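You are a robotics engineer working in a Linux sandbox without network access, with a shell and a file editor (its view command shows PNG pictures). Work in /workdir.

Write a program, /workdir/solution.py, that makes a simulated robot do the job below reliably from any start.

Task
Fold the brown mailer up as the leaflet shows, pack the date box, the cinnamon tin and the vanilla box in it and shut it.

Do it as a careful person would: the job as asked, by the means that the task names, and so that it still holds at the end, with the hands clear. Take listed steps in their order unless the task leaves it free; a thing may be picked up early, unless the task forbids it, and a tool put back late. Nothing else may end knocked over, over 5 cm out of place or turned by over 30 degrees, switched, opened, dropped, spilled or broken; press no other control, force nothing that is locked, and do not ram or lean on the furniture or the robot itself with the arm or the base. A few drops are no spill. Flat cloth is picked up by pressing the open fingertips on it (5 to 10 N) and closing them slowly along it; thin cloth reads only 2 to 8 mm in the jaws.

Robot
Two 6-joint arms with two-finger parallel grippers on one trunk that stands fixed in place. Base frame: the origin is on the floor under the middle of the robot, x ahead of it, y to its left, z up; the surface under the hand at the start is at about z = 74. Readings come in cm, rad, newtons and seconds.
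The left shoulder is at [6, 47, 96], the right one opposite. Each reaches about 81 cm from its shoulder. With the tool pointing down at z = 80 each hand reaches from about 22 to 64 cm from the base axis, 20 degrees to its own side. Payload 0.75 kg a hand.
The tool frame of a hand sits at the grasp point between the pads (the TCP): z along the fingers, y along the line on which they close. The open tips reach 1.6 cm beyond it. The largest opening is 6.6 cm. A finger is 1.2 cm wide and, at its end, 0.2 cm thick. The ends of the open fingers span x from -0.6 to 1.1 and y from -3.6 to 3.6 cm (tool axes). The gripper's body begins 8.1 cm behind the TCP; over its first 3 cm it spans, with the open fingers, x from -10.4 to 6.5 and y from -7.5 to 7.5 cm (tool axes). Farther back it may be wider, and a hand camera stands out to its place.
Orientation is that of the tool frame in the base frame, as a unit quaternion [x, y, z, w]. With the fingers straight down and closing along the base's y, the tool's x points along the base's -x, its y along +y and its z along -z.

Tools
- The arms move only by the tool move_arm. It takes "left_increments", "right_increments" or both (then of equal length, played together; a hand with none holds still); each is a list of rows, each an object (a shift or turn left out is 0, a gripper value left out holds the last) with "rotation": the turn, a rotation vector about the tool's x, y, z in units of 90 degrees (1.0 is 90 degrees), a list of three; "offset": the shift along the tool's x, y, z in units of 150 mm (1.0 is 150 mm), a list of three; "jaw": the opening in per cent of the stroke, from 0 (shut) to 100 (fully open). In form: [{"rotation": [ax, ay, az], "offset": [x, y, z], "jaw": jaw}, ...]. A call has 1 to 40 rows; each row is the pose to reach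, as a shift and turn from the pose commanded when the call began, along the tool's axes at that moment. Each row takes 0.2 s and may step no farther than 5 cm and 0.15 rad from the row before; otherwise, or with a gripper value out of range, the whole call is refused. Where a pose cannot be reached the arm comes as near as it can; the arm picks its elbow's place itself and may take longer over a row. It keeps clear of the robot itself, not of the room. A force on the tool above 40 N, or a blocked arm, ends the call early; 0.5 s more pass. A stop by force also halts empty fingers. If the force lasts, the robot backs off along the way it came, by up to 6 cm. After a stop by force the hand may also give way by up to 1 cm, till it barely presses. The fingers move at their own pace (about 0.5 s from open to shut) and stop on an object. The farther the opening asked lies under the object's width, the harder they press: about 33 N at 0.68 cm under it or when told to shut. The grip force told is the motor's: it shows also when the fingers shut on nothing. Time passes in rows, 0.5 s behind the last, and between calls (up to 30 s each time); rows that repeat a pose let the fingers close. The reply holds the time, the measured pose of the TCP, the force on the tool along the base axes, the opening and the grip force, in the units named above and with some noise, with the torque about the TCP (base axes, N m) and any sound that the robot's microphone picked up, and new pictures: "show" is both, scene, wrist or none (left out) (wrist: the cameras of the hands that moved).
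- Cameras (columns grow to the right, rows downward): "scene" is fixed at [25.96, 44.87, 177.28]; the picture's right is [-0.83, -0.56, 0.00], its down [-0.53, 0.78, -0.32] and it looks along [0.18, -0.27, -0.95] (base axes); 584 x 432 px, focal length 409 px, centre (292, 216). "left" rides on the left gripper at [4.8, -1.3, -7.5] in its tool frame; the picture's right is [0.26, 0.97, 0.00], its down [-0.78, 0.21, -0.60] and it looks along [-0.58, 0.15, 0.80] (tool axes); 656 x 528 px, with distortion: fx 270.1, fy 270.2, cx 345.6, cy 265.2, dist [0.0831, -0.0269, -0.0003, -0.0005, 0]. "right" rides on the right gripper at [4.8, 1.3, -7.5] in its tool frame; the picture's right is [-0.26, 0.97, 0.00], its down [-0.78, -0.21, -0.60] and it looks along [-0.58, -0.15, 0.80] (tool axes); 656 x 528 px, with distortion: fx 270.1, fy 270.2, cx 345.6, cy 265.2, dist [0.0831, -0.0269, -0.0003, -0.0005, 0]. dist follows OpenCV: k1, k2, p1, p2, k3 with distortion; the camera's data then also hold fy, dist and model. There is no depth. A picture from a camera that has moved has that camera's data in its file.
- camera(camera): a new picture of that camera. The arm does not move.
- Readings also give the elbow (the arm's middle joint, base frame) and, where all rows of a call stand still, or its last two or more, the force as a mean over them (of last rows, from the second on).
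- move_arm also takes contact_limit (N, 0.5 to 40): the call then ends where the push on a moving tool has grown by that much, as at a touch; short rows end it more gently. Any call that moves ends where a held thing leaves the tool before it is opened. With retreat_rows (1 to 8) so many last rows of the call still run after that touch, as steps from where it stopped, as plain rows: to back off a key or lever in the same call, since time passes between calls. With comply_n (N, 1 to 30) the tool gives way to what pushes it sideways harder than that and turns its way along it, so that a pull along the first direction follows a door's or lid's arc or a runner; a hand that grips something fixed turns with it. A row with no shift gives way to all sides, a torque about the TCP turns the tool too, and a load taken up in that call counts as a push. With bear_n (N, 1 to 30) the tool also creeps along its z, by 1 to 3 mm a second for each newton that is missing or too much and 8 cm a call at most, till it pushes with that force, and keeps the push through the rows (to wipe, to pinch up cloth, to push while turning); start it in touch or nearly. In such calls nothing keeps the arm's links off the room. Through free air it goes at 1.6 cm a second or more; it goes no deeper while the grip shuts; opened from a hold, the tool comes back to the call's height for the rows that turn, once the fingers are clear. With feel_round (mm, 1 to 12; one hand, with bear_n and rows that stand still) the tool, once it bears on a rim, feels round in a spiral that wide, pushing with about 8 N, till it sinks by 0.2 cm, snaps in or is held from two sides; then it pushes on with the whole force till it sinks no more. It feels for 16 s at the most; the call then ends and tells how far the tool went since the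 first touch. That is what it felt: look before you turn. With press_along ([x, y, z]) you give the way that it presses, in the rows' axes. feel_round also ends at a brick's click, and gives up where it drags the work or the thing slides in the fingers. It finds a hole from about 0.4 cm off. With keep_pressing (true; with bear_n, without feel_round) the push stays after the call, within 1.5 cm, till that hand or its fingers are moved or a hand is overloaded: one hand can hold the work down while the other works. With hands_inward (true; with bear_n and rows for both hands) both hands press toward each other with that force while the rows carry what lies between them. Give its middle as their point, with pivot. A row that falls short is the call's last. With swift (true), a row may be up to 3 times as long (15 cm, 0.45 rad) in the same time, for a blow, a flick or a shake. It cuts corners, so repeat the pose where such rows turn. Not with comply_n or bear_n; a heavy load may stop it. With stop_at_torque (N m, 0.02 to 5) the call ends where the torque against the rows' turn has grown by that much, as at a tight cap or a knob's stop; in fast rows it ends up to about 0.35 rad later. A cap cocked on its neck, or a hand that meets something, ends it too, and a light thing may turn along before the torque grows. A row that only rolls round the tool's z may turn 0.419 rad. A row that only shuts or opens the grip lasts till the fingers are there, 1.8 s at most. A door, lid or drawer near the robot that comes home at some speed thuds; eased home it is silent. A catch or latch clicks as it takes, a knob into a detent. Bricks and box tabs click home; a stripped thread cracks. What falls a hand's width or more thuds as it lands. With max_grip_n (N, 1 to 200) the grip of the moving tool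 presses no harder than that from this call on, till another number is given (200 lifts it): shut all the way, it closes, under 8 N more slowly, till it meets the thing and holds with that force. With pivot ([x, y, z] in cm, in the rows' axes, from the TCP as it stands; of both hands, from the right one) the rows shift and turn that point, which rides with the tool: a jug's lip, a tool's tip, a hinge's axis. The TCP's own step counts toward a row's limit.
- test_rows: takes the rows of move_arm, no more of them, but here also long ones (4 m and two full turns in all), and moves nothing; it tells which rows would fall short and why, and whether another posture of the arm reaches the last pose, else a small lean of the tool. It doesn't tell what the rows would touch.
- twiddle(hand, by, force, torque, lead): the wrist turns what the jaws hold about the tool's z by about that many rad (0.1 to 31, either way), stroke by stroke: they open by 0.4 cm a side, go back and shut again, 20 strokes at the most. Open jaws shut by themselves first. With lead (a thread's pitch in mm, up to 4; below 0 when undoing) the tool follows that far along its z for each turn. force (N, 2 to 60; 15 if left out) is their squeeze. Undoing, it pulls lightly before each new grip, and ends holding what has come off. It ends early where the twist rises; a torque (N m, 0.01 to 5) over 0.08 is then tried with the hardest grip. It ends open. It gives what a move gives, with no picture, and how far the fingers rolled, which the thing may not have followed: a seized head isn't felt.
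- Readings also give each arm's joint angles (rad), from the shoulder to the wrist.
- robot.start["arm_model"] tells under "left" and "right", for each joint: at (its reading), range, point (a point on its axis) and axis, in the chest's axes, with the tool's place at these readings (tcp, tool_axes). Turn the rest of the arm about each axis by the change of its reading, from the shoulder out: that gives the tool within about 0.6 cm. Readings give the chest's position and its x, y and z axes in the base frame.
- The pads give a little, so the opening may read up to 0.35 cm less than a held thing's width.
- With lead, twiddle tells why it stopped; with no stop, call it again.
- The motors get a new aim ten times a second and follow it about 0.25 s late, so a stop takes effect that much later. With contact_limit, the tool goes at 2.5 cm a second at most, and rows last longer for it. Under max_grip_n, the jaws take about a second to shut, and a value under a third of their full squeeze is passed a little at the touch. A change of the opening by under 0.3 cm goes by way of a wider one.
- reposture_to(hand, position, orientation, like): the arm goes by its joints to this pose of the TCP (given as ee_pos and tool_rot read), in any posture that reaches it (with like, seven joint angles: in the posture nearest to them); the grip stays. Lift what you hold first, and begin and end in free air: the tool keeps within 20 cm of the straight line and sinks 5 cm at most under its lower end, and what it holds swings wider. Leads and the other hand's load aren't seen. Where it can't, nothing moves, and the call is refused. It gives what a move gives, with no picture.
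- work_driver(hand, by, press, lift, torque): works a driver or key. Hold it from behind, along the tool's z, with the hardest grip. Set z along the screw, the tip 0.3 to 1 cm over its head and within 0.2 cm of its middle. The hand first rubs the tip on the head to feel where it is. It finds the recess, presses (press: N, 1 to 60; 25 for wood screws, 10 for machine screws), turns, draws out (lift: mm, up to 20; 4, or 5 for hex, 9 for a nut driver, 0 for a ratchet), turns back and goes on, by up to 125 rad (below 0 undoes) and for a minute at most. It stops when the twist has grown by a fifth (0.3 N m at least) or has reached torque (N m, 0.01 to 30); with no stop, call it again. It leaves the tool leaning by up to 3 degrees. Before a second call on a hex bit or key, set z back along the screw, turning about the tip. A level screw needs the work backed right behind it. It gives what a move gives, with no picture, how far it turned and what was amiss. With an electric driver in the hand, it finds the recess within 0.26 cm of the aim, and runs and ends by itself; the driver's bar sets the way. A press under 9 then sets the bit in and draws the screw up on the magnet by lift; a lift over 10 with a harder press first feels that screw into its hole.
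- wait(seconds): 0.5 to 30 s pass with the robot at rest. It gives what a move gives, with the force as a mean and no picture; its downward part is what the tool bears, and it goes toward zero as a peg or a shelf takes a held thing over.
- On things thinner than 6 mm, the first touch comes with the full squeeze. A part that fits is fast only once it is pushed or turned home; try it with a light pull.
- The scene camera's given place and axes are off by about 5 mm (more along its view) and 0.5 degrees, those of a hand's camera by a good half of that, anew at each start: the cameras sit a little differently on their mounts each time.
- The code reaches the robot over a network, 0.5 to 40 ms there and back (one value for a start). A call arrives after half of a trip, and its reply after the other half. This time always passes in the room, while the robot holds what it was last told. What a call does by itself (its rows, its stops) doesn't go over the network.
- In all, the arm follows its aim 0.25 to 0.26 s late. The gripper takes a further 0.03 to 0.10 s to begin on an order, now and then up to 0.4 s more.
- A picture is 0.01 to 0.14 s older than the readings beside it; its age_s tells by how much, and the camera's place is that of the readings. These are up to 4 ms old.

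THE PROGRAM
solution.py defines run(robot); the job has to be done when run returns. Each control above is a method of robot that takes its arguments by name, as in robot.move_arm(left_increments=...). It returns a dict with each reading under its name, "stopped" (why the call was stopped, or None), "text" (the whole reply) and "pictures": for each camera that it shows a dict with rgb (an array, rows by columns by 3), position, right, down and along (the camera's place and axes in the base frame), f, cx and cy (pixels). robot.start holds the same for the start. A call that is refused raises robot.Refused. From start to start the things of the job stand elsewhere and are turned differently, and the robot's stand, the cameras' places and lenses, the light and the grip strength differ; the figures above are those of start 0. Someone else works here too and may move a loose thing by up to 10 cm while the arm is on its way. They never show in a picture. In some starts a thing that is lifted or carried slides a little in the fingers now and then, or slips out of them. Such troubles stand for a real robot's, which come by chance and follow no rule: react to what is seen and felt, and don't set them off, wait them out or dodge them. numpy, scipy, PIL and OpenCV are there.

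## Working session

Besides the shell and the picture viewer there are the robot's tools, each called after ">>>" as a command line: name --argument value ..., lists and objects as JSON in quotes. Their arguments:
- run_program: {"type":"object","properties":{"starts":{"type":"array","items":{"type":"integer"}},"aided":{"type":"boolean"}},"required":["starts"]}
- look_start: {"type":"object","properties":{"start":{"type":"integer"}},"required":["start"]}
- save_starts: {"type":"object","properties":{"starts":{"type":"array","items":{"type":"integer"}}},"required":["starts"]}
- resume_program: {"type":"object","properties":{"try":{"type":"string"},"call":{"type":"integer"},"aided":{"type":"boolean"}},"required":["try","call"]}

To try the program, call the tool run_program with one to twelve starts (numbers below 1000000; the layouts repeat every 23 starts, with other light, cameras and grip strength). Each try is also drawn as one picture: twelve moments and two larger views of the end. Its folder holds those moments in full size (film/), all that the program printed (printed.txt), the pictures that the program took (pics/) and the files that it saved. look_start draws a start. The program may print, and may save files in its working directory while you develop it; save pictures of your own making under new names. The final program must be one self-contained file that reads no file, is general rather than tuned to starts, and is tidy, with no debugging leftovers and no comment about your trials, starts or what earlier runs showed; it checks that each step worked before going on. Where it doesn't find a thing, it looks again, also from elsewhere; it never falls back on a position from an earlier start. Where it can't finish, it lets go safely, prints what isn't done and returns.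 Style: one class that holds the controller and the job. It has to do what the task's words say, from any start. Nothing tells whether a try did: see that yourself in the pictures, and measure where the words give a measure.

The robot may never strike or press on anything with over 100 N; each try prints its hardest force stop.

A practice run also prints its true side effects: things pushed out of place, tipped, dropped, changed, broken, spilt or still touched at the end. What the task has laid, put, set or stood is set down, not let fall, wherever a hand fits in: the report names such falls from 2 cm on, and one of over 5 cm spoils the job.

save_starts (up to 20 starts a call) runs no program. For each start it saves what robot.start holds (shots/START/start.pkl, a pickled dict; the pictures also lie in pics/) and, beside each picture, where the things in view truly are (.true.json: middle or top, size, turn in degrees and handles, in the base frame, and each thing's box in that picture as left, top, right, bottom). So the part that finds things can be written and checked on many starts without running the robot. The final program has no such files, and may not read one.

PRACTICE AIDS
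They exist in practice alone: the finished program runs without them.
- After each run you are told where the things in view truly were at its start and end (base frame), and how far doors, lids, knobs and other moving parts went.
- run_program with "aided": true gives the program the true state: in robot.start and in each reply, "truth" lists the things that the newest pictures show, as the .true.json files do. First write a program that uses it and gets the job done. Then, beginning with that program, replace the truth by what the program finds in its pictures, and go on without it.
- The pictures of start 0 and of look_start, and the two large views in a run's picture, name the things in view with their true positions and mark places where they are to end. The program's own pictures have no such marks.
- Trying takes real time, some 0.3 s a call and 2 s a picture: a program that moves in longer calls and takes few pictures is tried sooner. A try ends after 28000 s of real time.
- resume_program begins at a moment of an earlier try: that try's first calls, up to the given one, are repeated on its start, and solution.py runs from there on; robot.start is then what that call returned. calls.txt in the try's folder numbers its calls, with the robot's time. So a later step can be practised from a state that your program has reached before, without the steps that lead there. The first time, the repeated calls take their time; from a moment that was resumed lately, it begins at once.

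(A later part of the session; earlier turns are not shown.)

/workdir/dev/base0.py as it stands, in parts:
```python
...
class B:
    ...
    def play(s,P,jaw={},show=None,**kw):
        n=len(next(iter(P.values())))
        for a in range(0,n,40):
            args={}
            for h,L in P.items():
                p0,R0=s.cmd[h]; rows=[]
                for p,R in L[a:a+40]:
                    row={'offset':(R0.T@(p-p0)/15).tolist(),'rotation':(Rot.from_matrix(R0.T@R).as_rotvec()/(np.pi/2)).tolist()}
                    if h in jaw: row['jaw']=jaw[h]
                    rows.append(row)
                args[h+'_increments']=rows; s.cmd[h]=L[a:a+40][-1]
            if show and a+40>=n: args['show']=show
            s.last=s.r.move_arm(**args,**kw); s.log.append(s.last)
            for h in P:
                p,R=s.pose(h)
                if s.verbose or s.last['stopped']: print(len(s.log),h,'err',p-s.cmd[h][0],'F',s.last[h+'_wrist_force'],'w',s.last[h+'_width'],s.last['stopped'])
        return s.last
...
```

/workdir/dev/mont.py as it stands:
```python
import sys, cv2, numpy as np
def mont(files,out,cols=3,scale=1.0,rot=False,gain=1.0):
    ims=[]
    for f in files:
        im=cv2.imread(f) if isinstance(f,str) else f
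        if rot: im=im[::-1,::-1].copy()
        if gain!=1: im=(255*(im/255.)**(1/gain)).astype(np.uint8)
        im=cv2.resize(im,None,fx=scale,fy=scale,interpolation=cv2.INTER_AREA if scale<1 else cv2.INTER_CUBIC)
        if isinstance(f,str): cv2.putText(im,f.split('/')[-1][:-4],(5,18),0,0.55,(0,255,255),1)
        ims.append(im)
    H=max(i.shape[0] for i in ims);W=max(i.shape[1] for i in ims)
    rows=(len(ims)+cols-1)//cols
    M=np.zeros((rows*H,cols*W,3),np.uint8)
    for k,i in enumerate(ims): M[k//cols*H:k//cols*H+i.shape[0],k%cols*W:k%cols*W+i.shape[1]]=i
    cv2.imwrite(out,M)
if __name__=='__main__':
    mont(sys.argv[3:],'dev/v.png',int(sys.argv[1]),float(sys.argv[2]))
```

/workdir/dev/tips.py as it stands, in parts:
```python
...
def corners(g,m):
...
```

View /workdir/start0/pics/000_left.png

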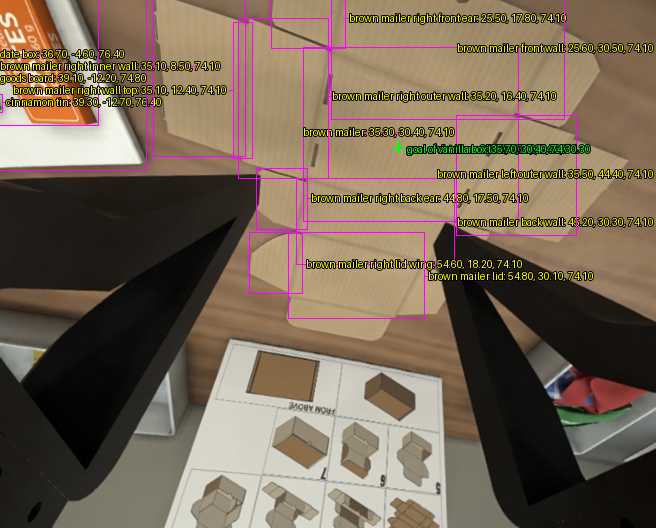

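```bash
mkdir -p /workdir/src; cd /workdir/src; cat > p0_head.py <<'E'
"""Folds a roll-end mailer from its flat blank, packs three goods in it and shuts it.

Lengths are in cm and poses are 4 x 4 matrices. The mailer's frame lies on the table under the middle of
its floor: u runs to its right, v toward its lid.
"""
import cv2
import numpy as np
from scipy.ndimage import map_coordinates
from scipy.optimize import least_squares
from scipy.spatial import cKDTree
from scipy.spatial.transform import Rotation

HANDS = ("left", "right")
SIDE = {"left": -1, "right": 1}
OTHER = {"left": "right", "right": "left"}
TABLE = 74.0
UP = np.array([0.0, 0.0, 1.0])

# The arm: links, joint ranges, the joints' give (N m per rad), their sag and their friction (rad).
UPPER_ARM, FOREARM, HAND_LENGTH = np.array([5.956, 0.0, 30.0]), 30.0, 19.97
LOW = np.array([-3.0, -1.77, 0.35, -3.0, -1.79, -3.0])
HIGH = np.array([3.0, 1.19, 3.05, 3.0, 2.15, 3.0])
STIFFNESS = np.array([80.0, 80.0, 80.0, 20.0, 20.0, 20.0])
SAG = np.radians([0.0, 1.0, 0.65, 0.0, 0.0, 0.0])
FRICTION = np.radians([0.25, 0.55, 0.5, 0.2, 0.1, 0.2])
STROKE = 6.6
TIP = np.array([0.4, 0.0, 1.6])

# The outline of the open fingers' ends as the left hand's camera sees it, in the plane of the tips.
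FINGER_OUTLINES = ([(-1.37, -3.78), (-0.12, -3.33), (0.92, -3.33), (0.59, -4.28)],
                   [(0.59, 4.53), (0.89, 3.28), (-0.12, 3.28), (-1.44, 4.16)])

# The blank: the right half of its outline, and its panels as parent, crease point, outward way and shape.
CARD = 0.3
HALF_OUTLINE = [(1.3, -13.45), (10, -13.45), (10.1, -13.3), (13.4, -13.15), (15.75, -11.7), (15.75, -6.65),
                (15.5, -6.45), (15.5, -6.15), (17.63, -6.15), (17.63, -5.85), (25.5, -5.55), (25.5, 5.55),
                (17.63, 5.85), (17.63, 6.15), (15.5, 6.15), (15.5, 6.45), (15.75, 6.65), (15.75, 11.7),
                (13.4, 13.15), (10, 13.35), (9.3, 13.6), (10.5, 13.9), (12, 14.8), (14, 16.7), (15.65, 18.9),
                (15.65, 22.5), (9.3, 24.8), (9.3, 25.39), (8.8, 25.39), (8.8, 30.4), (8.3, 31.65), (7, 32.2),
                (0, 32.2)]
PANELS = {
    "floor": (None, (0, 0), (1, 0), [(-10.32, -6.15), (10.32, -6.15), (10.32, 6.15), (-10.32, 6.15)]),
    "front": ("floor", (0, -6.15), (0, -1), [(-10, -13.45), (10, -13.45), (10, -6.15), (-10, -6.15)]),
    "back": ("floor", (0, 6.15), (0, 1), [(-10, 6.15), (10, 6.15), (10, 13.48), (-10, 13.48)]),
    "lid": ("back", (0, 13.48), (0, 1), [(-9.3, 13.48), (9.3, 13.48), (9.3, 25.39), (-9.3, 25.39)]),
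    "flap": ("lid", (0, 25.39), (0, 1), [(-8.8, 25.39), (8.8, 25.39), (8.8, 30.4), (8.3, 31.65), (7, 32.2),
                                         (-7, 32.2), (-8.3, 31.65), (-8.8, 30.4)]),
}
SIDE_PANELS = {
    "front ear": ("front", 10.0, [(10, -13.3), (13.4, -13.15), (15.75, -11.7), (15.75, -6.5), (10, -6.45)]),
    "back ear": ("back", 10.0, [(10, 6.45), (15.75, 6.5), (15.75, 11.7), (13.4, 13.15), (10, 13.3)]),
    "outer": ("floor", 10.32, [(10.32, -6.15), (17.63, -6.15), (17.63, 6.15), (10.32, 6.15)]),
    "top": ("outer", 17.63, [(17.63, -5.85), (18.31, -5.85), (18.31, 5.85), (17.63, 5.85)]),
    "inner": ("top", 18.31, [(18.31, -5.85), (25.5, -5.55), (25.5, 5.55), (18.31, 5.85)]),
    "wing": ("lid", 9.17, [(9.17, 13.6), (10.5, 13.9), (12, 14.8), (14, 16.7), (15.65, 18.9), (15.65, 22.5),
                           (9.17, 24.8)]),
}
PANELS.update({
    f"{side} {name}": (f"{side} {parent}" if parent in SIDE_PANELS else parent, (sign * crease, 0), (sign, 0),
                       [(sign * u, v) for u, v in shape[::sign]])
    for side, sign in SIDE.items() for name, (parent, crease, shape) in SIDE_PANELS.items()})


def unit(vector):
    vector = np.asarray(vector, float)
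    return vector / np.linalg.norm(vector, axis=-1, keepdims=True)


def pose(rotation=np.eye(3), position=(0, 0, 0)):
    matrix = np.eye(4)
    matrix[:3, :3], matrix[:3, 3] = rotation, position
    return matrix


def turn(axis, degrees, point=(0, 0, 0)):
    """The turn about an axis through a point."""
    rotation = Rotation.from_rotvec(unit(axis) * np.radians(degrees)).as_matrix()
    return pose(rotation, point - rotation @ point)


def shift(vector):
    return pose(position=vector)


def nudge(six):
    """The pose given by three shifts and a rotation vector."""
    return pose(Rotation.from_rotvec(six[3:]).as_matrix(), six[:3])


def on_table(x, y, yaw):
    return nudge(np.array([x, y, TABLE, 0, 0, yaw]))


def place(frame, points):
    return np.asarray(points, float) @ frame[:3, :3].T + frame[:3, 3]


def tool(point, heading, tilt, roll=0.0, tip=TIP):
    """The tool pose with `tip` at `point`: the fingers point `tilt` degrees from straight down toward
    `heading`; without roll they close level, and the camera is on the side that the hand leans to."""
    frame = turn(UP, heading) @ turn((0, 1, 0), 180 - tilt) @ turn(UP, roll)
    return shift(point) @ frame @ shift(-np.asarray(tip))


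def between(start, end, step=2.5, angle=0.1):
    """Evenly spaced poses after `start` up to `end`."""
    spin = Rotation.from_matrix(start[:3, :3].T @ end[:3, :3]).as_rotvec()
    way = end[:3, 3] - start[:3, 3]
    count = int(max(np.linalg.norm(way) / step, np.linalg.norm(spin) / angle)) + 1
    return [pose(start[:3, :3] @ Rotation.from_rotvec(spin * part).as_matrix(), start[:3, 3] + way * part)
            for part in np.arange(1, count + 1) / count]


def about_z(angle):
    cos, sin = np.cos(angle), np.sin(angle)
    return np.array([[cos, -sin, 0], [sin, cos, 0], [0, 0, 1]])


def about_y(angle):
    cos, sin = np.cos(angle), np.sin(angle)
    return np.array([[cos, 0, sin], [0, 1, 0], [-sin, 0, cos]])


def along_edges(corners, step, shortest=1.0):
    """Points along a counter-clockwise line of corners, with the outward normals there."""
    points, normals = [], []
    for a, b in zip(np.array(corners[:-1], float), np.array(corners[1:], float)):
        length = np.linalg.norm(b - a)
        if length >= shortest:
            count = max(round(length / step), 1)
            points += [a + (b - a) * (k + 1) / (count + 1) for k in range(count)]
            normals += [np.array([b[1] - a[1], a[0] - b[0]]) / length] * count
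    return np.c_[points, np.zeros(len(points))], np.c_[normals, np.zeros(len(points))]


def panel_frames(folds):
    """Where each panel of the flat blank goes when the creases stand at these angles (degrees)."""
    frames = {None: np.eye(4)}
    for name, (parent, crease, way, _) in PANELS.items():
        frames[name] = frames[parent] @ turn((way[1], -way[0], 0), folds.get(name, 0.0), (*crease, CARD / 2))
    return frames


def project(view, points):
    """Pixels of points in a view: a picture with its camera's pose under "pose"."""
    local = (np.asarray(points, float) - view["pose"][:3, 3]) @ view["pose"][:3, :3]
    x, y = np.moveaxis(local[..., :2] / np.maximum(local[..., 2:], 1e-3), -1, 0)
    k1, k2 = view.get("dist", (0, 0))[:2]
    square = np.minimum(x * x + y * y, 3.0)
    scale = 1 + k1 * square + k2 * square ** 2
    return np.stack([view["f"] * x * scale + view["cx"], view.get("fy", view["f"]) * y * scale + view["cy"]], -1)


def sample(image, pixels, order=1):
    return map_coordinates(image, [pixels[..., 1], pixels[..., 0]], order=order, output=np.float32)


E
cat > p1_arm.py <<'E'
class MailerPacker:
    """The controller of the two arms, and the job."""

    def __init__(self, robot):
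        self.robot = robot
        self.reply = robot.start
        self.shoulder = {hand: np.array([6.0, -47.0 * SIDE[hand], 96.0]) for hand in HANDS}
        self.zero = {hand: np.zeros(6) for hand in HANDS}
        self.mount = {camera: np.zeros(6) for camera in HANDS + ("scene",)}
        self.aim = {hand: self.joints(hand) for hand in HANDS}
        self.sent = {hand: self.forward(hand, self.aim[hand]) for hand in HANDS}
        self.way = {hand: np.zeros(6) for hand in HANDS}
        self.push = {hand: np.zeros(3) for hand in HANDS}
        self.jaw = {hand: STROKE for hand in HANDS}
        self.box = None
        self.folds = {name: 0.0 for name in PANELS}
        self.clutter = np.zeros((0, 3))

    # ------------------------------------------------------------------------------------- kinematics

    def joints(self, hand):
        """The joint angles as they truly are."""
        return np.delete(self.reply[f"{hand}_joint angles"], 2) + self.zero[hand]

    def links(self, hand, q):
        """The tool's pose, and a point on each joint's axis with that axis."""
        sign, shoulder = SIDE[hand], self.shoulder[hand]
        base = about_z(sign * q[0])
        forearm = base @ about_y(q[1] + q[2])
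        fork = forearm @ about_z(sign * q[3])
        flange = fork @ about_y(q[4]) @ about_z(sign * q[5])
        elbow = shoulder + base @ about_y(q[1]) @ UPPER_ARM
        wrist = elbow + FOREARM * forearm[:, 2]
        points = np.array([shoulder, shoulder, elbow, wrist, wrist, wrist])
        axes = np.array([sign * UP, base[:, 1], base[:, 1], sign * forearm[:, 2], fork[:, 1], sign * flange[:, 2]])
        return pose(flange, wrist + HAND_LENGTH * flange[:, 2]), points, axes

    def forward(self, hand, q):
        return self.links(hand, q)[0]

    def postures(self, hand, target):
        """The two sets of joint angles that give a pose, one for each way of bending the wrist."""
        sign, upper = SIDE[hand], np.linalg.norm(UPPER_ARM)
        crank = np.arctan2(UPPER_ARM[0], UPPER_ARM[2])
        x, y, z = wrist = target[:3, 3] - HAND_LENGTH * target[:3, 2] - self.shoulder[hand]
        bend = np.arccos(np.clip((wrist @ wrist - upper ** 2 - FOREARM ** 2) / (2 * upper * FOREARM), -1, 1))
        lean = np.arctan2(np.hypot(x, y), z) - np.arctan2(FOREARM * np.sin(bend), upper + FOREARM * np.cos(bend))
        swing = np.arctan2(y, x)
        rest = (about_z(swing) @ about_y(lean + bend)).T @ target[:3, :3]
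        return [np.array([sign * swing, lean - crank, bend + crank, sign * np.arctan2(k * rest[1, 2], k * rest[0, 2]),
                          k * np.arccos(np.clip(rest[2, 2], -1, 1)), sign * np.arctan2(k * rest[2, 1], -k * rest[2, 0])])
                for k in (1, -1)]

    def track(self, hand, q, waypoints, step=2.5):
        """The joint angles along straight lines through the waypoints, starting from `q`."""
        chain, last = [q], self.forward(hand, q)
        for waypoint in waypoints:
            for target in between(last, waypoint, step):
                changes = [(option - chain[-1] + np.pi) % (2 * np.pi) - np.pi for option in self.postures(hand, target)]
                chain.append(chain[-1] + min(changes, key=lambda change: np.abs(change).sum()))
            last = waypoint
        return np.array(chain)

    @staticmethod
    def leeway(chain):
        """How far (rad) a track stays from the joints' limits and from a sudden swing of the wrist."""
        swing = np.abs(np.diff(chain, axis=0)).max(initial=0)
        return min((chain - LOW).min(), (HIGH - chain).min(), 0.7 - swing)

    def here(self, hand):
        """The tool's true pose."""
        return self.forward(hand, self.joints(hand))

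    def aimed(self, hand):
        return self.forward(hand, self.aim[hand])

    # ----------------------------------------------------------------------------------------- motion

    def order(self, hand, q, push):
        """The pose to command so that the soft joints come to `q` and the tool pushes with `push` (N)."""
        frame, points, axes = self.links(hand, q)
        torques = np.cross(axes, place(frame, TIP) - points) @ push / 100
        return self.forward(hand, q - self.zero[hand] - SAG + FRICTION * self.way[hand] + torques / STIFFNESS)

    def steer(self, hand, q):
        """Notes the way that each joint has been moving, which its friction works against."""
        self.way[hand] = np.clip(self.way[hand] + (q - self.aim[hand]) / 0.002, -1, 1)
        self.aim[hand] = q

    def move(self, hand, *waypoints, push=(0, 0, 0), jaw=None, step=2.5, hold=0, **options):
        """Moves the tool in straight lines; its push grows or fades to `push` on the first of them."""
        chain = self.track(hand, self.aim[hand], waypoints or [self.aimed(hand)], step)
        if (chain < LOW - 0.04).any() or (chain > HIGH + 0.03).any():
            raise RuntimeError(f"the {hand} hand cannot reach")
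        ramp = len(between(self.aimed(hand), waypoints[0], step)) if waypoints else 1
        pushes = np.linspace(self.push[hand], push, ramp + 1)
        orders = [self.sent[hand]]
        for k, q in enumerate(chain[1:], 1):
            self.steer(hand, q)
            orders += between(orders[-1], self.order(hand, q, pushes[min(k, ramp)]), max(1.5 * step, 1.5), 0.14)
        self.push[hand] = np.array(push, float)
        self.jaw[hand] = self.jaw[hand] if jaw is None else jaw
        return self.play(hand, orders[1:] + orders[-1:] * hold, options)

    def play(self, hand, orders, options):
        """Sends poses as rows. Returns why they were stopped, if they were."""
        while orders:
            back, rows = np.linalg.inv(self.sent[hand]), []
            while orders and len(rows) < 40 and not (rows and np.linalg.norm(rows[-1]["rotation"]) > 1.6):
                self.sent[hand] = orders.pop(0)
                row = back @ self.sent[hand]
                rows.append({"offset": (row[:3, 3] / 15).tolist(), "jaw": 100 * self.jaw[hand] / STROKE,
                             "rotation": (Rotation.from_matrix(row[:3, :3]).as_rotvec() / (np.pi / 2)).tolist()})
            self.reply = self.robot.move_arm(**{f"{hand}_increments": rows}, **options)
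            if self.reply["stopped"] or "out of reach" in self.reply["text"]:
                self.resume(hand)
                return self.reply["stopped"] or "out of reach"
        return None

    def resume(self, hand):
        """After a stop the robot takes the measured pose as its command."""
        self.aim[hand], self.push[hand] = self.joints(hand), np.zeros(3)
        self.sent[hand] = self.forward(hand, self.aim[hand] - self.zero[hand])

    def swing(self, hand, goal):
        """Goes to these joint angles by turning all joints evenly."""
        for q in np.linspace(self.aim[hand], goal, int(np.abs(goal - self.aim[hand]).max() / 1.2) + 2)[1:]:
            self.steer(hand, q)
            self.sent[hand] = target = self.order(hand, q, np.zeros(3))
            self.reply = self.robot.reposture_to(
                hand=hand, position=target[:3, 3].tolist(), like=np.insert(q, 2, 0).tolist(),
                orientation=Rotation.from_matrix(target[:3, :3]).as_quat().tolist())
            if self.reply["stopped"]:
                self.resume(hand)
                raise RuntimeError(f"the {hand} arm was stopped on its way")

E
cd /workdir; python3 - <<'E'
import pickle,numpy as np
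exec(open('src/p0_head.py').read()+open('src/p1_arm.py').read())
class R: pass
for i in range(23):
    r=R(); r.start=pickle.load(open(f'shots/{i}/start.pkl','rb')); m=MailerPacker(r); o=[]
    for h in HANDS:
        T=m.here(h); o.append(np.abs(T[:3,3]-r.start[h+'_ee_pos']).max()); assert np.allclose(min(np.abs(q-m.joints(h)).max() for q in m.postures(h,T)),0,atol=1e-6)
    print(i,np.round(o,2),r.start['chest position'],r.start['arm_model']['left']['point'][0],r.start['pictures']['scene']['position'],r.start['left_ee_pos'],r.start['right_ee_pos'])
print(tool((0,0,0),0,30).round(2))
E
```

```text
0 [0.06 0.03] [0.01, -0.02, 96.02] [6.0, 47.0, -4.8] [ 25.96  44.87 177.28] [34.71, 23.3, 100.38] [34.77, -5.32, 101.07]
1 [0.07 0.02] [-0.02, -0.01, 96.01] [6.0, 47.0, -4.8] [ 30.41  39.88 180.01] [32.72, 13.44, 104.18] [32.81, -12.98, 100.58]
2 [0.03 0.03] [0.0, 0.01, 96.0] [6.0, 47.0, -4.81] [ 32.31  11.39 184.82] [37.75, 17.74, 99.26] [33.23, -11.78, 98.16]
3 [0.02 0.02] [0.0, 0.03, 95.99] [6.0, 47.0, -4.8] [  5.94 -21.63 213.4 ] [37.3, 18.8, 98.54] [32.43, -13.92, 100.85]
4 [0.01 0.02] [0.01, -0.01, 96.0] [6.0, 47.0, -4.81] [ 19.17 -24.8  178.39] [33.85, 10.29, 102.71] [30.47, -17.94, 107.27]
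5 [0.06 0.08] [-0.0, -0.0, 96.01] [6.0, 47.0, -4.8] [ 12.    -6.59 198.42] [46.07, 37.4, 101.15] [36.68, -66.02, 96.0]
6 [0.02 0.04] [0.0, -0.0, 96.0] [6.0, 47.0, -4.8] [ 37.16  31.63 181.2 ] [44.17, 27.6, 99.46] [32.92, -12.61, 100.93]
7 [0.03 0.05] [0.02, -0.01, 96.0] [6.0, 47.0, -4.8] [ 28.86  30.33 182.86] [34.96, 22.97, 104.8] [28.61, -3.45, 106.95]
8 [0.03 0.04] [-0.0, 0.0, 96.01] [6.0, 47.0, -4.81] [ 33.38   8.12 184.38] [27.7, 8.26, 104.79] [38.06, -26.2, 101.59]
9 [0.07 0.02] [-0.01, -0.0, 95.99] [6.0, 47.0, -4.8] [ 20.56  47.74 216.82] [36.51, 29.31, 104.72] [34.87, -4.45, 101.41]
10 [0.05 0.03] [0.0, 0.01, 96.01] [6.0, 47.0, -4.8] [ 24.83  35.8  180.12] [31.41, 16.27, 104.29] [28.0, -6.97, 103.55]
11 [0.04 0.03] [-0.0, 0.01, 96.02] [6.0, 47.0, -4.81] [  3.6  -23.19 211.  ] [36.67, 20.07, 103.83] [33.73, -10.28, 101.23]
12 [0.04 0.05] [0.0, -0.01, 96.0] [6.0, 47.0, -4.8] [ 27.88  40.68 177.78] [36.75, 19.94, 97.24] [33.34, -11.38, 100.12]
13 [0.08 0.02] [-0.0, -0.01, 96.02] [6.0, 47.0, -4.81] [ 27.64  11.09 184.59] [35.17, 2.69, 99.13] [47.48, -35.12, 96.59]
14 [0.03 0.03] [-0.01, 0.0, 95.98] [6.0, 47.0, -4.81] [ 23.69  37.52 177.69] [26.53, 11.67, 107.35] [39.39, -20.37, 100.69]
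15 [0.04 0.06] [-0.01, 0.01, 95.99] [6.0, 47.0, -4.8] [ 25.42  46.89 181.76] [37.53, 18.3, 100.46] [27.55, -8.66, 107.25]
16 [0.03 0.05] [-0.01, 0.01, 96.0] [6.0, 47.0, -4.8] [ 27.75 -10.92 181.05] [35.44, 32.67, 100.58] [28.35, -5.38, 104.91]
17 [0.04 0.04] [-0.01, 0.0, 96.01] [6.0, 47.0, -4.81] [ 31.41  20.93 185.3 ] [33.08, 12.46, 102.86] [41.25, -20.0, 98.06]
18 [0.03 0.03] [0.01, -0.01, 96.0] [6.0, 47.0, -4.81] [ 23.03   5.97 186.17] [40.6, 25.72, 101.01] [32.71, -13.21, 103.28]
19 [0.04 0.02] [-0.0, 0.02, 96.0] [6.0, 47.0, -4.8] [ 38.62  15.46 187.42] [36.65, 20.06, 102.4] [34.45, -7.42, 100.08]
20 [0.05 0.02] [-0.02, -0.02, 96.02] [6.0, 47.0, -4.8] [ 29.06  11.22 188.32] [36.11, 21.04, 101.52] [27.91, -7.3, 94.53]
21 [0.05 0.04] [0.0, -0.0, 96.01] [6.0, 47.0, -4.8] [ 30.7   33.45 188.62] [43.06, 25.16, 97.32] [34.14, -8.62, 98.92]
22 [0.04 0.02] [-0.01, -0.0, 95.98] [6.0, 47.0, -4.8] [ 37.42  37.13 179.27] [37.03, 19.34, 101.32] [40.18, -20.29, 99.33]
[[-0.87  0.    0.5  -0.45]
 [ 0.    1.    0.    0.  ]
 [-0.5   0.   -0.87  1.59]
 [ 0.    0.    0.    1.  ]]
```

```bash
cd /workdir/src; cat > p2_see.py <<'E'
    # ----------------------------------------------------------------------------------------- seeing

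    def look(self, camera):
        """A new picture, with its camera's calibrated pose."""
        view = dict(self.robot.camera(camera=camera)["pictures"][camera], camera=camera)
        view["given"] = pose(np.c_[view["right"], view["down"], view["along"]], view["position"])
        if camera in HANDS:
            view["readings"] = self.joints(camera) - self.zero[camera]
            view["given"] = np.linalg.inv(self.forward(camera, view["readings"])) @ view["given"]
        view["log"] = np.log(cv2.GaussianBlur(view["rgb"].astype(np.float32), (0, 0), 0.7) + 4)
        return self.posed(view)

    def posed(self, view):
        camera = view["camera"]
        frame = view["given"] @ nudge(self.mount[camera])
        if camera in HANDS:
            frame = self.forward(camera, view["readings"] + self.zero[camera]) @ frame
        return dict(view, pose=frame)

    @staticmethod
    def card_shade(view, brown_spots):
        """An image in which card is higher than the table, and the mask of where it is one or the other."""
        red, green, blue = np.moveaxis(view["log"], -1, 0)
        hue, warmth = 0.7 * (green - blue) - (red - green), red - blue
        pixels = project(view, brown_spots)
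        values = np.array([sample(image, pixels, 0) for image in (hue, warmth, green)])
        usual = np.median(values[:, (values[1] > 0.15) & (values[2] > 3.9)], axis=1)
        brown = (np.abs(hue - usual[0]) < 0.17) & (np.abs(warmth - usual[1]) < 0.27) & (green > usual[2] - 0.8)
        return hue + 0.12 * green, brown

    @staticmethod
    def match_edges(view, shade, usable, points, normals, reach, least):
        """Searches across the model's edges for the steepest fall of `shade`. Returns the points that found
        one, the pixels of those falls and the edges' normals in the picture."""
        pixels = project(view, points)
        run = project(view, points + 0.1 * np.cross(UP, normals)) - pixels
        across = unit(run[:, ::-1] * (1, -1) + 1e-9)
        across *= np.sign(((project(view, points + 0.1 * normals) - pixels) * across).sum(1))[:, None]
        line = pixels[:, None] + across[:, None] * np.arange(-reach - 3, reach + 4)[:, None]
        windows = np.lib.stride_tricks.sliding_window_view
        fall = windows(sample(shade, line), 7, 1) @ np.array([1, 1, 1, 0, -1, -1, -1]) / 3
        fall *= windows(sample(usable.astype(np.float32), line) > 0.9, 7, 1)[..., [0, -1]].all(-1)
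        best = fall[:, 1:-1].argmax(1) + 1
        before, peak, after = (fall[np.arange(len(best)), best + k] for k in (-1, 0, 1))
        offset = best - reach + np.clip((before - after) / np.minimum(2 * (before - 2 * peak + after), -1e-6), -1, 1)
        found = peak > least
        return points[found], (pixels + across * offset[:, None])[found], across[found]

    @staticmethod
    def misses(view, match, moved=np.eye(4)):
        points, pixels, across = match
        return ((project(view, place(moved, points)) - pixels) * across).sum(1)

    @staticmethod
    def blank_edges(step=0.6):
        corners = HALF_OUTLINE + [(-u, v) for u, v in HALF_OUTLINE[-2::-1]]
        points, normals = along_edges(corners, step)
        return points + CARD * UP, normals

    def search_blank(self, view, middle, span, yaws):
        """The pose at which the flat blank's outline best fits a picture laid on the table."""
        cell, half = 0.4, 85
        steps = np.arange(-half - round(span / cell), half + round(span / cell) + 1) * cell
        grid = np.stack(np.broadcast_arrays(middle[0] + steps, middle[1] + steps[:, None], TABLE + CARD), -1)
        shade, brown = self.card_shade(view, grid[half:-half:2, half:-half:2].reshape(-1, 3))
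        pixels = project(view, grid)
        flat = cv2.GaussianBlur(sample(shade, pixels), (0, 0), 1.0)
        usable = cv2.erode((sample(brown, pixels, 0) > 0).astype(np.float32), np.ones((5, 5)))
        slopes = np.clip(np.stack(np.gradient(flat)[::-1], -1), -0.025, 0.025) * usable[..., None]
        slopes = cv2.GaussianBlur(slopes, (0, 0), 1.2)
        points, normals = self.blank_edges()
        results = []
        for yaw in yaws:
            template = np.zeros((2 * half + 1, 2 * half + 1, 2), np.float32)
            column, row = (np.round(points @ about_z(yaw).T / cell).astype(int)[:, :2] + half).T
            template[row, column] = -(normals @ about_z(yaw).T)[:, :2]
            _, score, _, (column, row) = cv2.minMaxLoc(cv2.matchTemplate(slopes, template, cv2.TM_CCORR))
            results.append((score, *grid[row + half, column + half, :2], yaw))
        return on_table(*max(results)[1:])

    def fit_blank(self, view, frame, freedom):
        """Refines where the flat blank lies as this view has it. Returns that pose and the matched edges."""
        points, normals = self.blank_edges()
        shade, brown = self.card_shade(view, place(frame, points * 0.6))
        scale = view["f"] / np.linalg.norm(view["pose"][:3, 3] - frame[:3, 3])
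        local = dict(view, pose=np.linalg.inv(frame) @ view["pose"])
        change = np.zeros(6)
        for reach in (1.6, 1.1, 0.7, 0.4, 0.3):
            reach = max(round(reach * scale), 3)
            moved = dict(view, pose=np.linalg.inv(nudge(change * freedom)) @ local["pose"])
            match = self.match_edges(moved, shade, brown, points, normals, reach, 0.04)
            change = least_squares(lambda x: np.r_[self.misses(local, match, nudge(x * freedom)), x], change,
                                   loss="cauchy", f_scale=max(reach / 5, 0.7)).x
        good = np.abs(self.misses(local, match, nudge(change * freedom))) < 1.5
        return frame @ nudge(change * freedom), tuple(part[good] for part in match)

    def find_blank(self):
        """Finds the flat blank in the scene camera's picture."""
        view = self.look("scene")
        frame = self.search_blank(view, (42, 15), 32, np.radians(np.arange(0, 360, 4)))
        frame, match = self.fit_blank(view, frame, np.array([1, 1, 0, 0, 0, 0.1]))
        if len(match[0]) < 70:
            raise RuntimeError("the blank is not to be seen")
        self.box = frame
        return view, match

    def match_fingers(self, views):
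        """The edges of the open fingertips in a hand's pictures, in the tool's frame."""
        hand = views[0]["camera"]
        mirror = np.array([1, -SIDE[hand], 1])
        edges = [along_edges(corners, 0.08, 0.5) for corners in FINGER_OUTLINES]
        points, normals = (np.vstack(part) for part in zip(*edges))
        points, normals = (points + TIP[2] * UP) * mirror, -normals * mirror
        dark = -np.sqrt(np.mean([view["rgb"].max(2) for view in views], 0)).astype(np.float32)
        local, change = dict(views[0], pose=views[0]["given"]), np.zeros(3)
        for reach in (20, 10, 5):
            moved = dict(local, pose=shift(-change) @ local["pose"])
            match = self.match_edges(moved, dark, dark < 0, points, normals, reach, 1.0)
            change = least_squares(lambda x: np.r_[self.misses(local, match, shift(x)), x], change,
                                   loss="cauchy", f_scale=reach / 4).x
        return match

    def adjust(self, sightings, fingers):
        """Fits the joints' zeros, the cameras' mounts and the blank's pose to all that was seen of it."""
        spread = np.r_[[0.03] * 12, ([0.3] * 3 + [0.008] * 3) * 2, 0.5, 0.5, 1.0, [0.008] * 3, 2, 2, 0.05]
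        start = self.box

        def errors(scaled):
            values = scaled * spread
            self.zero["left"], self.zero["right"], self.mount["left"], self.mount["right"], self.mount["scene"] = (
                values[:30].reshape(5, 6))
            self.box = start @ nudge(np.array([*values[30:32], 0, 0, 0, values[32]]))
            blank = [self.misses(self.posed(view), match, self.box) for view, match in sightings]
            tips = [2 * self.misses(dict(view, pose=view["given"] @ nudge(self.mount[view["camera"]])), match)
                    for view, match in fingers]
            return np.concatenate(blank + tips)

        def softened(scaled):
            error = errors(scaled)
            return np.r_[error / (1 + (error / 2) ** 2) ** 0.25, 6 * scaled]

        before = dict(self.zero)
        error = errors(least_squares(softened, np.zeros(len(spread)), max_nfev=30).x)
        for hand in HANDS:
            self.aim[hand] = self.aim[hand] + self.zero[hand] - before[hand]
        return np.median(np.abs(error))

E
cd /workdir; cat > dev/lib.py <<'E'
import sys,pickle,json,glob,time,os
import numpy as np
np.set_printoptions(precision=2,suppress=True,linewidth=200)
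SRC=''.join(open(f).read() for f in sorted(glob.glob('/workdir/src/p[0-8]*.py')))
exec(compile(SRC,'src','exec'))
sys.path.insert(0,'/workdir/dev')
from mont import mont
class Fake:
    def __init__(s,i):
        s.start=pickle.load(open(f'/workdir/shots/{i}/start.pkl','rb')); s.pics=dict(s.start['pictures'])
        s.truth={t['name']:t for c in ('left','right','scene') for t in json.load(open(glob.glob(f'/workdir/shots/{i}/pics/*{c}.true.json')[0]))}
    def camera(s,camera): return {'pictures':{camera:s.pics[camera]}}
def yaw_of(T): return np.degrees(np.arctan2(T[1,0],T[0,0]))
E
python3 - <<'E'
exec(open('/workdir/dev/lib.py').read())
for i in range(23):
    r=Fake(i); m=MailerPacker(r); t=time.time(); T=r.truth['brown mailer']
    try:
        v,ma=m.find_blank(); o=[]
        for h in HANDS:
            vv=m.look(h); f=m.match_fingers([vv]); loc=dict(vv,pose=vv['given']); x=least_squares(lambda x:m.misses(loc,f,shift(x)),np.zeros(3),loss='cauchy'); o.append((len(f[0]),x.x,np.median(np.abs(x.fun)).round(2)))
        print(i,m.box[:2,3]-T['centre'][:2],'%.1f'%(yaw_of(m.box)-T['yaw']),len(ma[0]),'%.1fs'%(time.time()-t),*o[0],*o[1])
    except RuntimeError as e: print(i,e)
E
```

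```text
Traceback (most recent call last):
  File "<stdin>", line 3, in <module>
  File "<string>", line 11, in __init__
TypeError: string indices must be integers, not 'str'
```

```bash
cd /workdir; head -c 200 shots/0/pics/*scene.true.json; sed -i "s/for t in json.load(open(glob.glob(f'\/workdir\/shots\/{i}\/pics\/\*{c}.true.json')\[0\]))}/for t in json.load(open(glob.glob(f'\/workdir\/shots\/{i}\/pics\/*{c}.true.json')[0]))['things']}/" dev/lib.py; cat > dev/t1.py <<'E'
exec(open('/workdir/dev/lib.py').read())
for i in range(23):
    r=Fake(i); m=MailerPacker(r); t=time.time(); T=r.truth['brown mailer']
    try:
        v,ma=m.find_blank(); o=[]
        for h in HANDS:
            vv=m.look(h); f=m.match_fingers([vv]); loc=dict(vv,pose=vv['given']); x=least_squares(lambda x:m.misses(loc,f,shift(x)),np.zeros(3),loss='cauchy'); o.append((len(f[0]),x.x,np.median(np.abs(x.fun)).round(2)))
        print(i,m.box[:2,3]-T['centre'][:2],'%.1f'%(yaw_of(m.box)-T['yaw']),len(ma[0]),'%.1fs'%(time.time()-t),*o[0],*o[1])
    except RuntimeError as e: print(i,e)
E
python3 dev/t1.py
```

```text
{"time_s": 0.0, "things": [{"name": "brown mailer", "centre": [35.3, 30.4, 74.1], "size": [20.6, 12.3, 0.3], "yaw": -91.0, "tilt": 0, "foot_top_z": [74.0, 74.3], "box": [251, 250, 333, 333]}, {"name":0 [-0.11 -0.41] 0.4 219 1.5s 92 [ 0.37  0.08 -0.21] 0.23 92 [-0.45 -0.19  0.24] 0.23
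1 [ 0.01 -1.07] 0.2 223 1.6s 92 [-0.11 -0.13  0.06] 0.13 92 [-0.42  0.3   0.2 ] 0.28
2 [ 0.33 -0.83] 1.1 289 1.5s 92 [ 0.14  0.16 -0.1 ] 0.17 92 [0.09 0.3  0.03] 0.23
3 [-0.38 -0.09] -0.6 214 1.6s 92 [ 0.32  0.26 -0.57] 0.25 92 [-0.44  0.05  0.55] 0.16
4 [ 0.99 -1.16] -0.4 198 1.5s 92 [ 0.06  0.01 -0.5 ] 0.25 92 [-0.44  0.07  0.4 ] 0.21
5 [-0.35 -0.28] -0.7 301 1.5s 92 [ 0.08  0.42 -0.01] 0.26 92 [-0.11 -0.24 -0.  ] 0.17
6 [0.89 1.07] -0.5 300 1.3s 92 [ 0.03 -0.09 -0.2 ] 0.12 92 [-0.08  0.16  0.32] 0.18
7 [0.77 0.62] 0.1 210 1.3s 92 [ 0.29 -0.19 -0.02] 0.11 92 [-0.35  0.11  0.75] 0.74
8 [-0.19  0.18] 0.5 249 1.4s 92 [-0.29  0.08  0.45] 0.13 92 [ 0.4  -0.16 -0.31] 0.3
9 [ 0.17 -0.64] -0.1 278 1.5s 92 [ 0.09 -0.12  0.31] 0.36 92 [ 0.    0.39 -0.  ] 0.33
10 [ 0.15 -0.16] 0.0 296 1.5s 92 [ 0.2   0.06 -0.65] 0.14 92 [0.15 0.28 0.02] 0.32
11 [-0.75 -0.18] -0.5 186 1.5s 92 [-0.43  0.21  0.12] 0.18 90 [0.08 0.22 0.21] 0.29
12 [-1.22  1.01] 0.3 226 1.5s 92 [-0.07  0.1  -0.47] 0.11 92 [-0.02  0.01  0.46] 0.16
13 [1.53 1.26] -0.3 185 1.5s 92 [-0.35 -0.15  0.11] 0.13 92 [-0.27 -0.08  0.15] 0.16
14 [0.21 0.6 ] 0.7 233 1.5s 92 [-0.2   0.12  0.03] 0.43 92 [ 0.39 -0.09 -0.5 ] 0.14
15 [-0.03 -0.11] 0.3 300 1.5s 92 [-0.52 -0.04  0.14] 0.2 92 [ 0.04  0.17 -0.  ] 0.18
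16 [-0.01  0.85] 0.3 234 1.5s 92 [-0.29 -0.11 -0.21] 0.23 92 [ 0.33 -0.35 -0.04] 0.7
17 [0.24 1.31] -0.3 251 1.5s 92 [ 0.08 -0.13  0.08] 0.2 92 [0.32 0.1  0.14] 0.18
18 [1.05 0.16] -0.4 230 1.5s 92 [-0.09  0.2   0.27] 0.16 92 [-0.03  0.03 -0.24] 0.19
19 [ 0.03 -0.9 ] -0.2 275 1.2s 92 [-0.2   0.14 -0.13] 0.38 90 [-0.01  0.08  0.07] 0.19
20 [0.41 1.09] -0.4 288 1.3s 92 [ 0.2  -0.17 -0.05] 0.17 92 [-0.4  -0.25  0.89] 0.25
21 [-0.24 -0.08] -0.4 284 1.4s 92 [-0.16  0.23 -0.34] 0.19 92 [ 0.76  0.08 -0.36] 0.4
22 [ 0.55 -0.89] 0.2 212 1.5s 92 [ 0.07 -0.09 -0.1 ] 0.08 92 [ 0.35 -0.03 -0.16] 0.25
```

```bash
cd /workdir/src; cat > p3_way.py <<'E'
    # ------------------------------------------------------------------------------------ keeping clear

    def body(self, hand, q):
        """The arm as balls: their middles and radii."""
        frame, points, _ = self.links(hand, q)
        half = self.jaw[hand] / 2
        balls = [(x, sign * (half + y), z, radius) for sign in (-1, 1)
                 for x, y, z, radius in ((0.4, 0.3, 0.7, 1.0), (0.2, 0.8, -1.6, 1.7), (0, 1.0, -5.0, 2.4))]
        balls += [(0, y, -9.3, 2.3) for y in (-5.5, -2, 2, 5.5)]
        balls += [(4.9, 1.3 * SIDE[hand], -8.4, 2.0), (-7.2, 0, -11.8, 3.8), (0, 0, -13.5, 4.2), (0, 0, -20, 5.0)]
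        balls = np.array(balls)
        arm = np.vstack([np.linspace(points[3], points[2], 6), np.linspace(points[2], points[0], 6)[1:]])
        return np.vstack([place(frame, balls[:, :3]), arm]), np.r_[balls[:, 3], [4.5] * len(arm)]

    def card_points(self, folds=None):
        """Points all over the mailer, in its own frame."""
        frames = panel_frames(folds or self.folds)
        return np.vstack([place(frames[name], points) for name, points in PANEL_POINTS.items()])

    def clearance(self, hand):
        """A function that tells how near (cm) the arm comes to anything along a track."""
        things = [self.clutter] + ([place(self.box, self.card_points())] if self.box is not None else [])
        tree = cKDTree(np.vstack(things + [[(0, 0, 0)]]))
        others, other_radii = self.body(OTHER[hand], self.aim[OTHER[hand]])

        def nearest(chain):
            middles, radii = (np.concatenate(part) for part in zip(*(self.body(hand, q) for q in chain)))
            stand = np.hypot(np.maximum(middles[:, 0] - STAND_FRONT, 0), np.maximum(middles[:, 2] - STAND_TOP, 0))
            other = (np.linalg.norm(middles[:, None] - others, axis=2) - other_radii).min(1)
            return (np.min([middles[:, 2] - TABLE, stand, other, tree.query(middles)[0]], 0) - radii).min()

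        return nearest

    def travel(self, hand, goal):
        """Takes the arm to these joint angles by a way that is clear."""
        nearest, start = self.clearance(hand), self.aim[hand]
        margin = min(2.5, nearest([start, goal]) - 0.4)
        raised = [[q - (0, lift, 0, 0, 0, 0) for q in (start, goal)] for lift in (0.15, 0.3, 0.5, 0.8)]
        routes = [[]] + [route for pair in raised for route in (pair[:1], pair[1:], pair)]
        chance = np.random.default_rng(0)
        routes += [[np.clip(q + chance.normal(0, (0.25, 0.25, 0.3, 0.6, 0.6, 0.6)), LOW, HIGH) for q in raised[k % 4]]
                   for k in range(200)]
        for route in routes:
            stops = [start, *route, goal]
            if all(nearest(np.linspace(a, b, int(np.abs(b - a).max() / 0.06) + 2)) > margin
                   for a, b in zip(stops, stops[1:])):
                for q in stops[1:]:
                    self.swing(hand, q)
                return
        raise RuntimeError(f"the {hand} arm has no clear way")

    def best_track(self, hand, waypoints):
        """The track through the waypoints in the posture that suits them best, or None if neither does."""
        chains = [self.track(hand, q, waypoints[1:]) for q in self.postures(hand, waypoints[0])]
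        chains = [chain for chain in chains if self.leeway(chain) > 0]
        return max(chains, default=None,
                   key=lambda chain: min(self.leeway(chain), 0.3) - 0.02 * np.abs(chain[0] - self.aim[hand]).sum())

    def approach(self, hand, *plans):
        """Goes to the start of the first plan (a list of waypoints) that the arm can follow, and returns it."""
        nearest = self.clearance(hand)
        for plan in plans:
            chain = self.best_track(hand, plan)
            if chain is not None and nearest(chain[:1]) > 0.8:
                self.travel(hand, chain[0])
                return plan
        raise RuntimeError(f"the {hand} hand cannot get to its work")

    def bearing(self, hand, point):
        """The heading (degrees) from the shoulder to a point."""
        x, y, _ = point - self.shoulder[hand]
        return np.degrees(np.arctan2(y, x))

    def park(self, hand):
        """Takes the hand aside, out of the scene camera's view of the work."""
        self.approach(hand, [tool((32, -60 * SIDE[hand], TABLE + 26), -25 * SIDE[hand], 5)])

    # ------------------------------------------------------------------------------------ calibration

    def viewpoints(self, hand, target, roll, tilt, height):
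        """Tool poses from which the hand's camera looks at a point on the table, or as near it as it can."""
        axis = np.array([-0.58, -0.15 * SIDE[hand], 0.8])
        home = unit((self.shoulder[hand] - target) * (1, 1, 0))
        for back in (0, 5, 10, 15, 20, -6, -12):
            for swerve in (0, 25, -25):
                frame = tool(target + back * home + height * UP, self.bearing(hand, target) + swerve, tilt, roll)
                eye, sight = place(frame, (4.8, 0, -7.5)), frame[:3, :3] @ axis
                seen = eye + sight * (eye[2] - TABLE) / max(-sight[2], 0.6)
                yield [shift((target + back * home - seen) * (1, 1, 0)) @ frame]

    def calibrate(self):
        """Learns where hands and cameras truly are from pictures of the flat blank."""
        stations = ((0, 0, 16, 4), (75, 20, 12, 8), (0, 25, 12, 14), (-75, 35, 10, 0), (-70, 0, 16, 12),
                    (0, -15, 12, -3), (90, 45, 12, 2))
        sightings, fingers = [self.find_blank()], []
        for hand in HANDS:
            views = []
            for roll, tilt, height, v in stations:
                try:
                    self.approach(hand, *self.viewpoints(hand, place(self.box, (0, v, 0)), roll, tilt, height))
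                except RuntimeError:
                    continue
                views.append(self.look(hand))
                yaw = np.arctan2(self.box[1, 0], self.box[0, 0])
                frame = self.search_blank(views[-1], self.box[:2, 3], 8, yaw + np.radians(np.arange(-12, 13, 2)))
                match = self.fit_blank(views[-1], frame, np.array([1, 1, 1, 0.05, 0.05, 0.05]))[1]
                if len(match[0]) > 60:
                    sightings.append((views[-1], match))
            fingers.append((views[0], self.match_fingers(views)))
            self.park(hand)
        self.sightings = sightings, fingers
        return self.adjust(sightings, fingers)

E
python3 - <<'E'
s=open('p0_head.py').read()
s=s.replace('''UP = np.array([0.0, 0.0, 1.0])
''','''STAND_FRONT, STAND_TOP = 17.7, 83.5
UP = np.array([0.0, 0.0, 1.0])
''')
s=s.replace('''def project(view, points):''','''def scatter(shape, step=1.5):
    """Points on the rim and all over the face of a flat panel."""
    rim = along_edges(shape + shape[:1], step, 0.1)[0][:, :2]
    grid = np.mgrid[-27:27:step, -15:33:step].reshape(2, -1).T
    face = [point for point in grid if cv2.pointPolygonTest(np.float32(shape), tuple(point), False) > 0]
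    points = np.vstack([shape, rim, *face])
    return np.c_[points, np.full(len(points), CARD / 2)]


PANEL_POINTS = {name: scatter(panel[3]) for name, panel in PANELS.items()}


def project(view, points):''')
open('p0_head.py','w').write(s)
s=open('p1_arm.py').read().replace('.max() / 1.2) + 2)','.max() / 1.0) + 2)'); open('p1_arm.py','w').write(s)
E
cd /workdir; cat > dev/harness.py <<'E'


# ======== development harness (not part of the final program) ========
import pickle, base64, zlib, time, traceback
np.set_printoptions(precision=2, suppress=True, linewidth=200)
def short(n): return n.replace('brown mailer ','').replace('right ','R').replace('left ','L').replace(' wall','').replace('wall ','').replace('lid wing','wing').replace('tuck ','').replace(' ','')
def yaw_of(T): return np.degrees(np.arctan2(T[1,0],T[0,0]))
class Spy:
    def __init__(s,robot,n=0): s.r=robot; s.n=n; s.start=robot.start; s.Refused=robot.Refused; s.truth={}; s.new={}; s.sounds=[]
    def __getattr__(s,name):
        if name.startswith('__'): raise AttributeError(name)
        def f(**kw):
            r=getattr(s.r,name)(**kw); s.n+=1
            if r.get('truth'): s.new={t['name']:t for t in r['truth']}; s.truth.update(s.new)
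            if r.get('stopped'): print('   [%d] STOPPED'%s.n,r['stopped'])
            for l in r['text'].split('\n'):
                if 'sound' in l.lower() or 'heard' in l or 'click' in l or 'thud' in l or 'out of reach' in l: print('   [%d]'%s.n,l[:150])
            return r
        return f
class Dev(MailerPacker):
    def ck(s,name):
        d={k:v for k,v in s.__dict__.items() if k not in ('robot','sightings','reply') and not k.startswith('_')}
        d['reply']={k:v for k,v in s.reply.items() if k not in ('pictures','arm_model','truth')}
        pickle.dump((s.robot.n,d),open('ck_%s.pkl'%name,'wb')); print('== ck',name,'call',s.robot.n,'t=%.0f'%s.reply['clock'])
    def see(s,tag='',cam='scene'):
        v=s.look(cam); T=s.robot.new
        print('   [%d]'%s.robot.n,tag,' '.join('%s=%.0f'%(short(n),t['now']) for n,t in sorted(T.items()) if 'now' in t and abs(t['now'])>0.7),[(t['centre'],t['yaw'],t['tilt']) for n,t in T.items() if n=='brown mailer'])
        s.keep(v,tag); return v
    def keep(s,v,tag=''):
        pickle.dump(dict(view={k:x for k,x in v.items() if k!='log'},box=s.box,folds=dict(s.folds),truth=dict(s.robot.truth),new=list(s.robot.new),aim={h:s.joints(h) for h in HANDS},jaw=dict(s.jaw),tag=tag),open('v%03d.pkl'%s.robot.n,'wb'))
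    def rep(s,h,tag='',tip=TIP):
        B=np.linalg.inv(s.box); a=place(B@s.here(h),tip); b=place(B@s.aimed(h),tip)
        print('   [%d]'%s.robot.n,tag,h[0],'tip',a,'err',a-b,'F',B[:3,:3]@np.array(s.reply[h+'_wrist_force']),'w',s.reply[h+'_width'])
def run(robot):
    if CK:
        n,d=pickle.loads(zlib.decompress(base64.b64decode(CK))); m=Dev.__new__(Dev); m.__dict__.update(d); m.robot=Spy(robot,n)
    else: m=Dev(Spy(robot))
    try: experiment(m)
    except Exception: print(''.join(traceback.format_exc().splitlines(True)[-7:]))
E
cat > dev/build.py <<'E'
import sys,glob,pickle,base64,zlib,os
# usage: build.py experiment.py [checkpoint.pkl]   |   build.py final
os.chdir('/workdir')
src=''.join(open(f).read() for f in sorted(glob.glob('src/p[0-8]*.py')))
if sys.argv[1]=='final': out=src+open('src/p9_run.py').read()
else:
    ck=''
    if len(sys.argv)>2:
        b=open(sys.argv[2],'rb').read(); ck=base64.b64encode(zlib.compress(b)).decode(); print('resume: try',os.path.dirname(sys.argv[2]),'call',pickle.loads(b)[0])
    out=src+open('dev/harness.py').read()+open(sys.argv[1]).read()+'\nCK=%r\n'%ck
compile(out,'solution.py','exec'); open('solution.py','w').write(out)
E
cat > dev/e1.py <<'E'
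def experiment(m):
    t=time.process_time()
    for h in HANDS: m.park(h)
    lag=[]
    sw=m.swing
    def swing(h,q):
        sw(h,q); lag.append((h,m.aim[h].copy(),m.joints(h),m.way[h].copy(),np.r_[m.reply[h+'_wrist_force'],m.reply[h+'_wrist_torque']]))
    m.swing=swing
    print('cal',m.calibrate(),len(m.sightings[0]),[len(s[1][0]) for s in m.sightings[0]],'cpu',time.process_time()-t)
    del m.swing
    pickle.dump((m.sightings,lag),open('cal.pkl','wb'))
    for h in HANDS: print(h,np.degrees(m.zero[h]),m.mount[h][:3],np.degrees(m.mount[h][3:]))
    print(m.mount['scene'],m.box[:3,3],yaw_of(m.box)); m.see(); m.ck('cal')
    h='left'; c=place(m.box,(0,0,0.3)); P=[]
    T=lambda z:tool(c+z*UP,m.bearing(h,c),0)
    m.approach(h,[T(6),T(0)]); m.rep(h)
    m.move(h,T(1)); m.rep(h); m.move(h,T(0.3)); m.rep(h)
    for f in (0,2,4,8,12,16,8,4,0):
        m.move(h,T(0),push=(0,0,-f),hold=2); m.rep(h,str(f)); P.append((m.sent[h],m.joints(h)-m.zero[h],np.r_[m.reply[h+'_wrist_force'],m.reply[h+'_wrist_torque']]))
    pickle.dump(P,open('press.pkl','wb'))
    m.move(h,T(5)); m.rep(h)
E
python3 dev/build.py dev/e1.py
```

```text
(no output)
```

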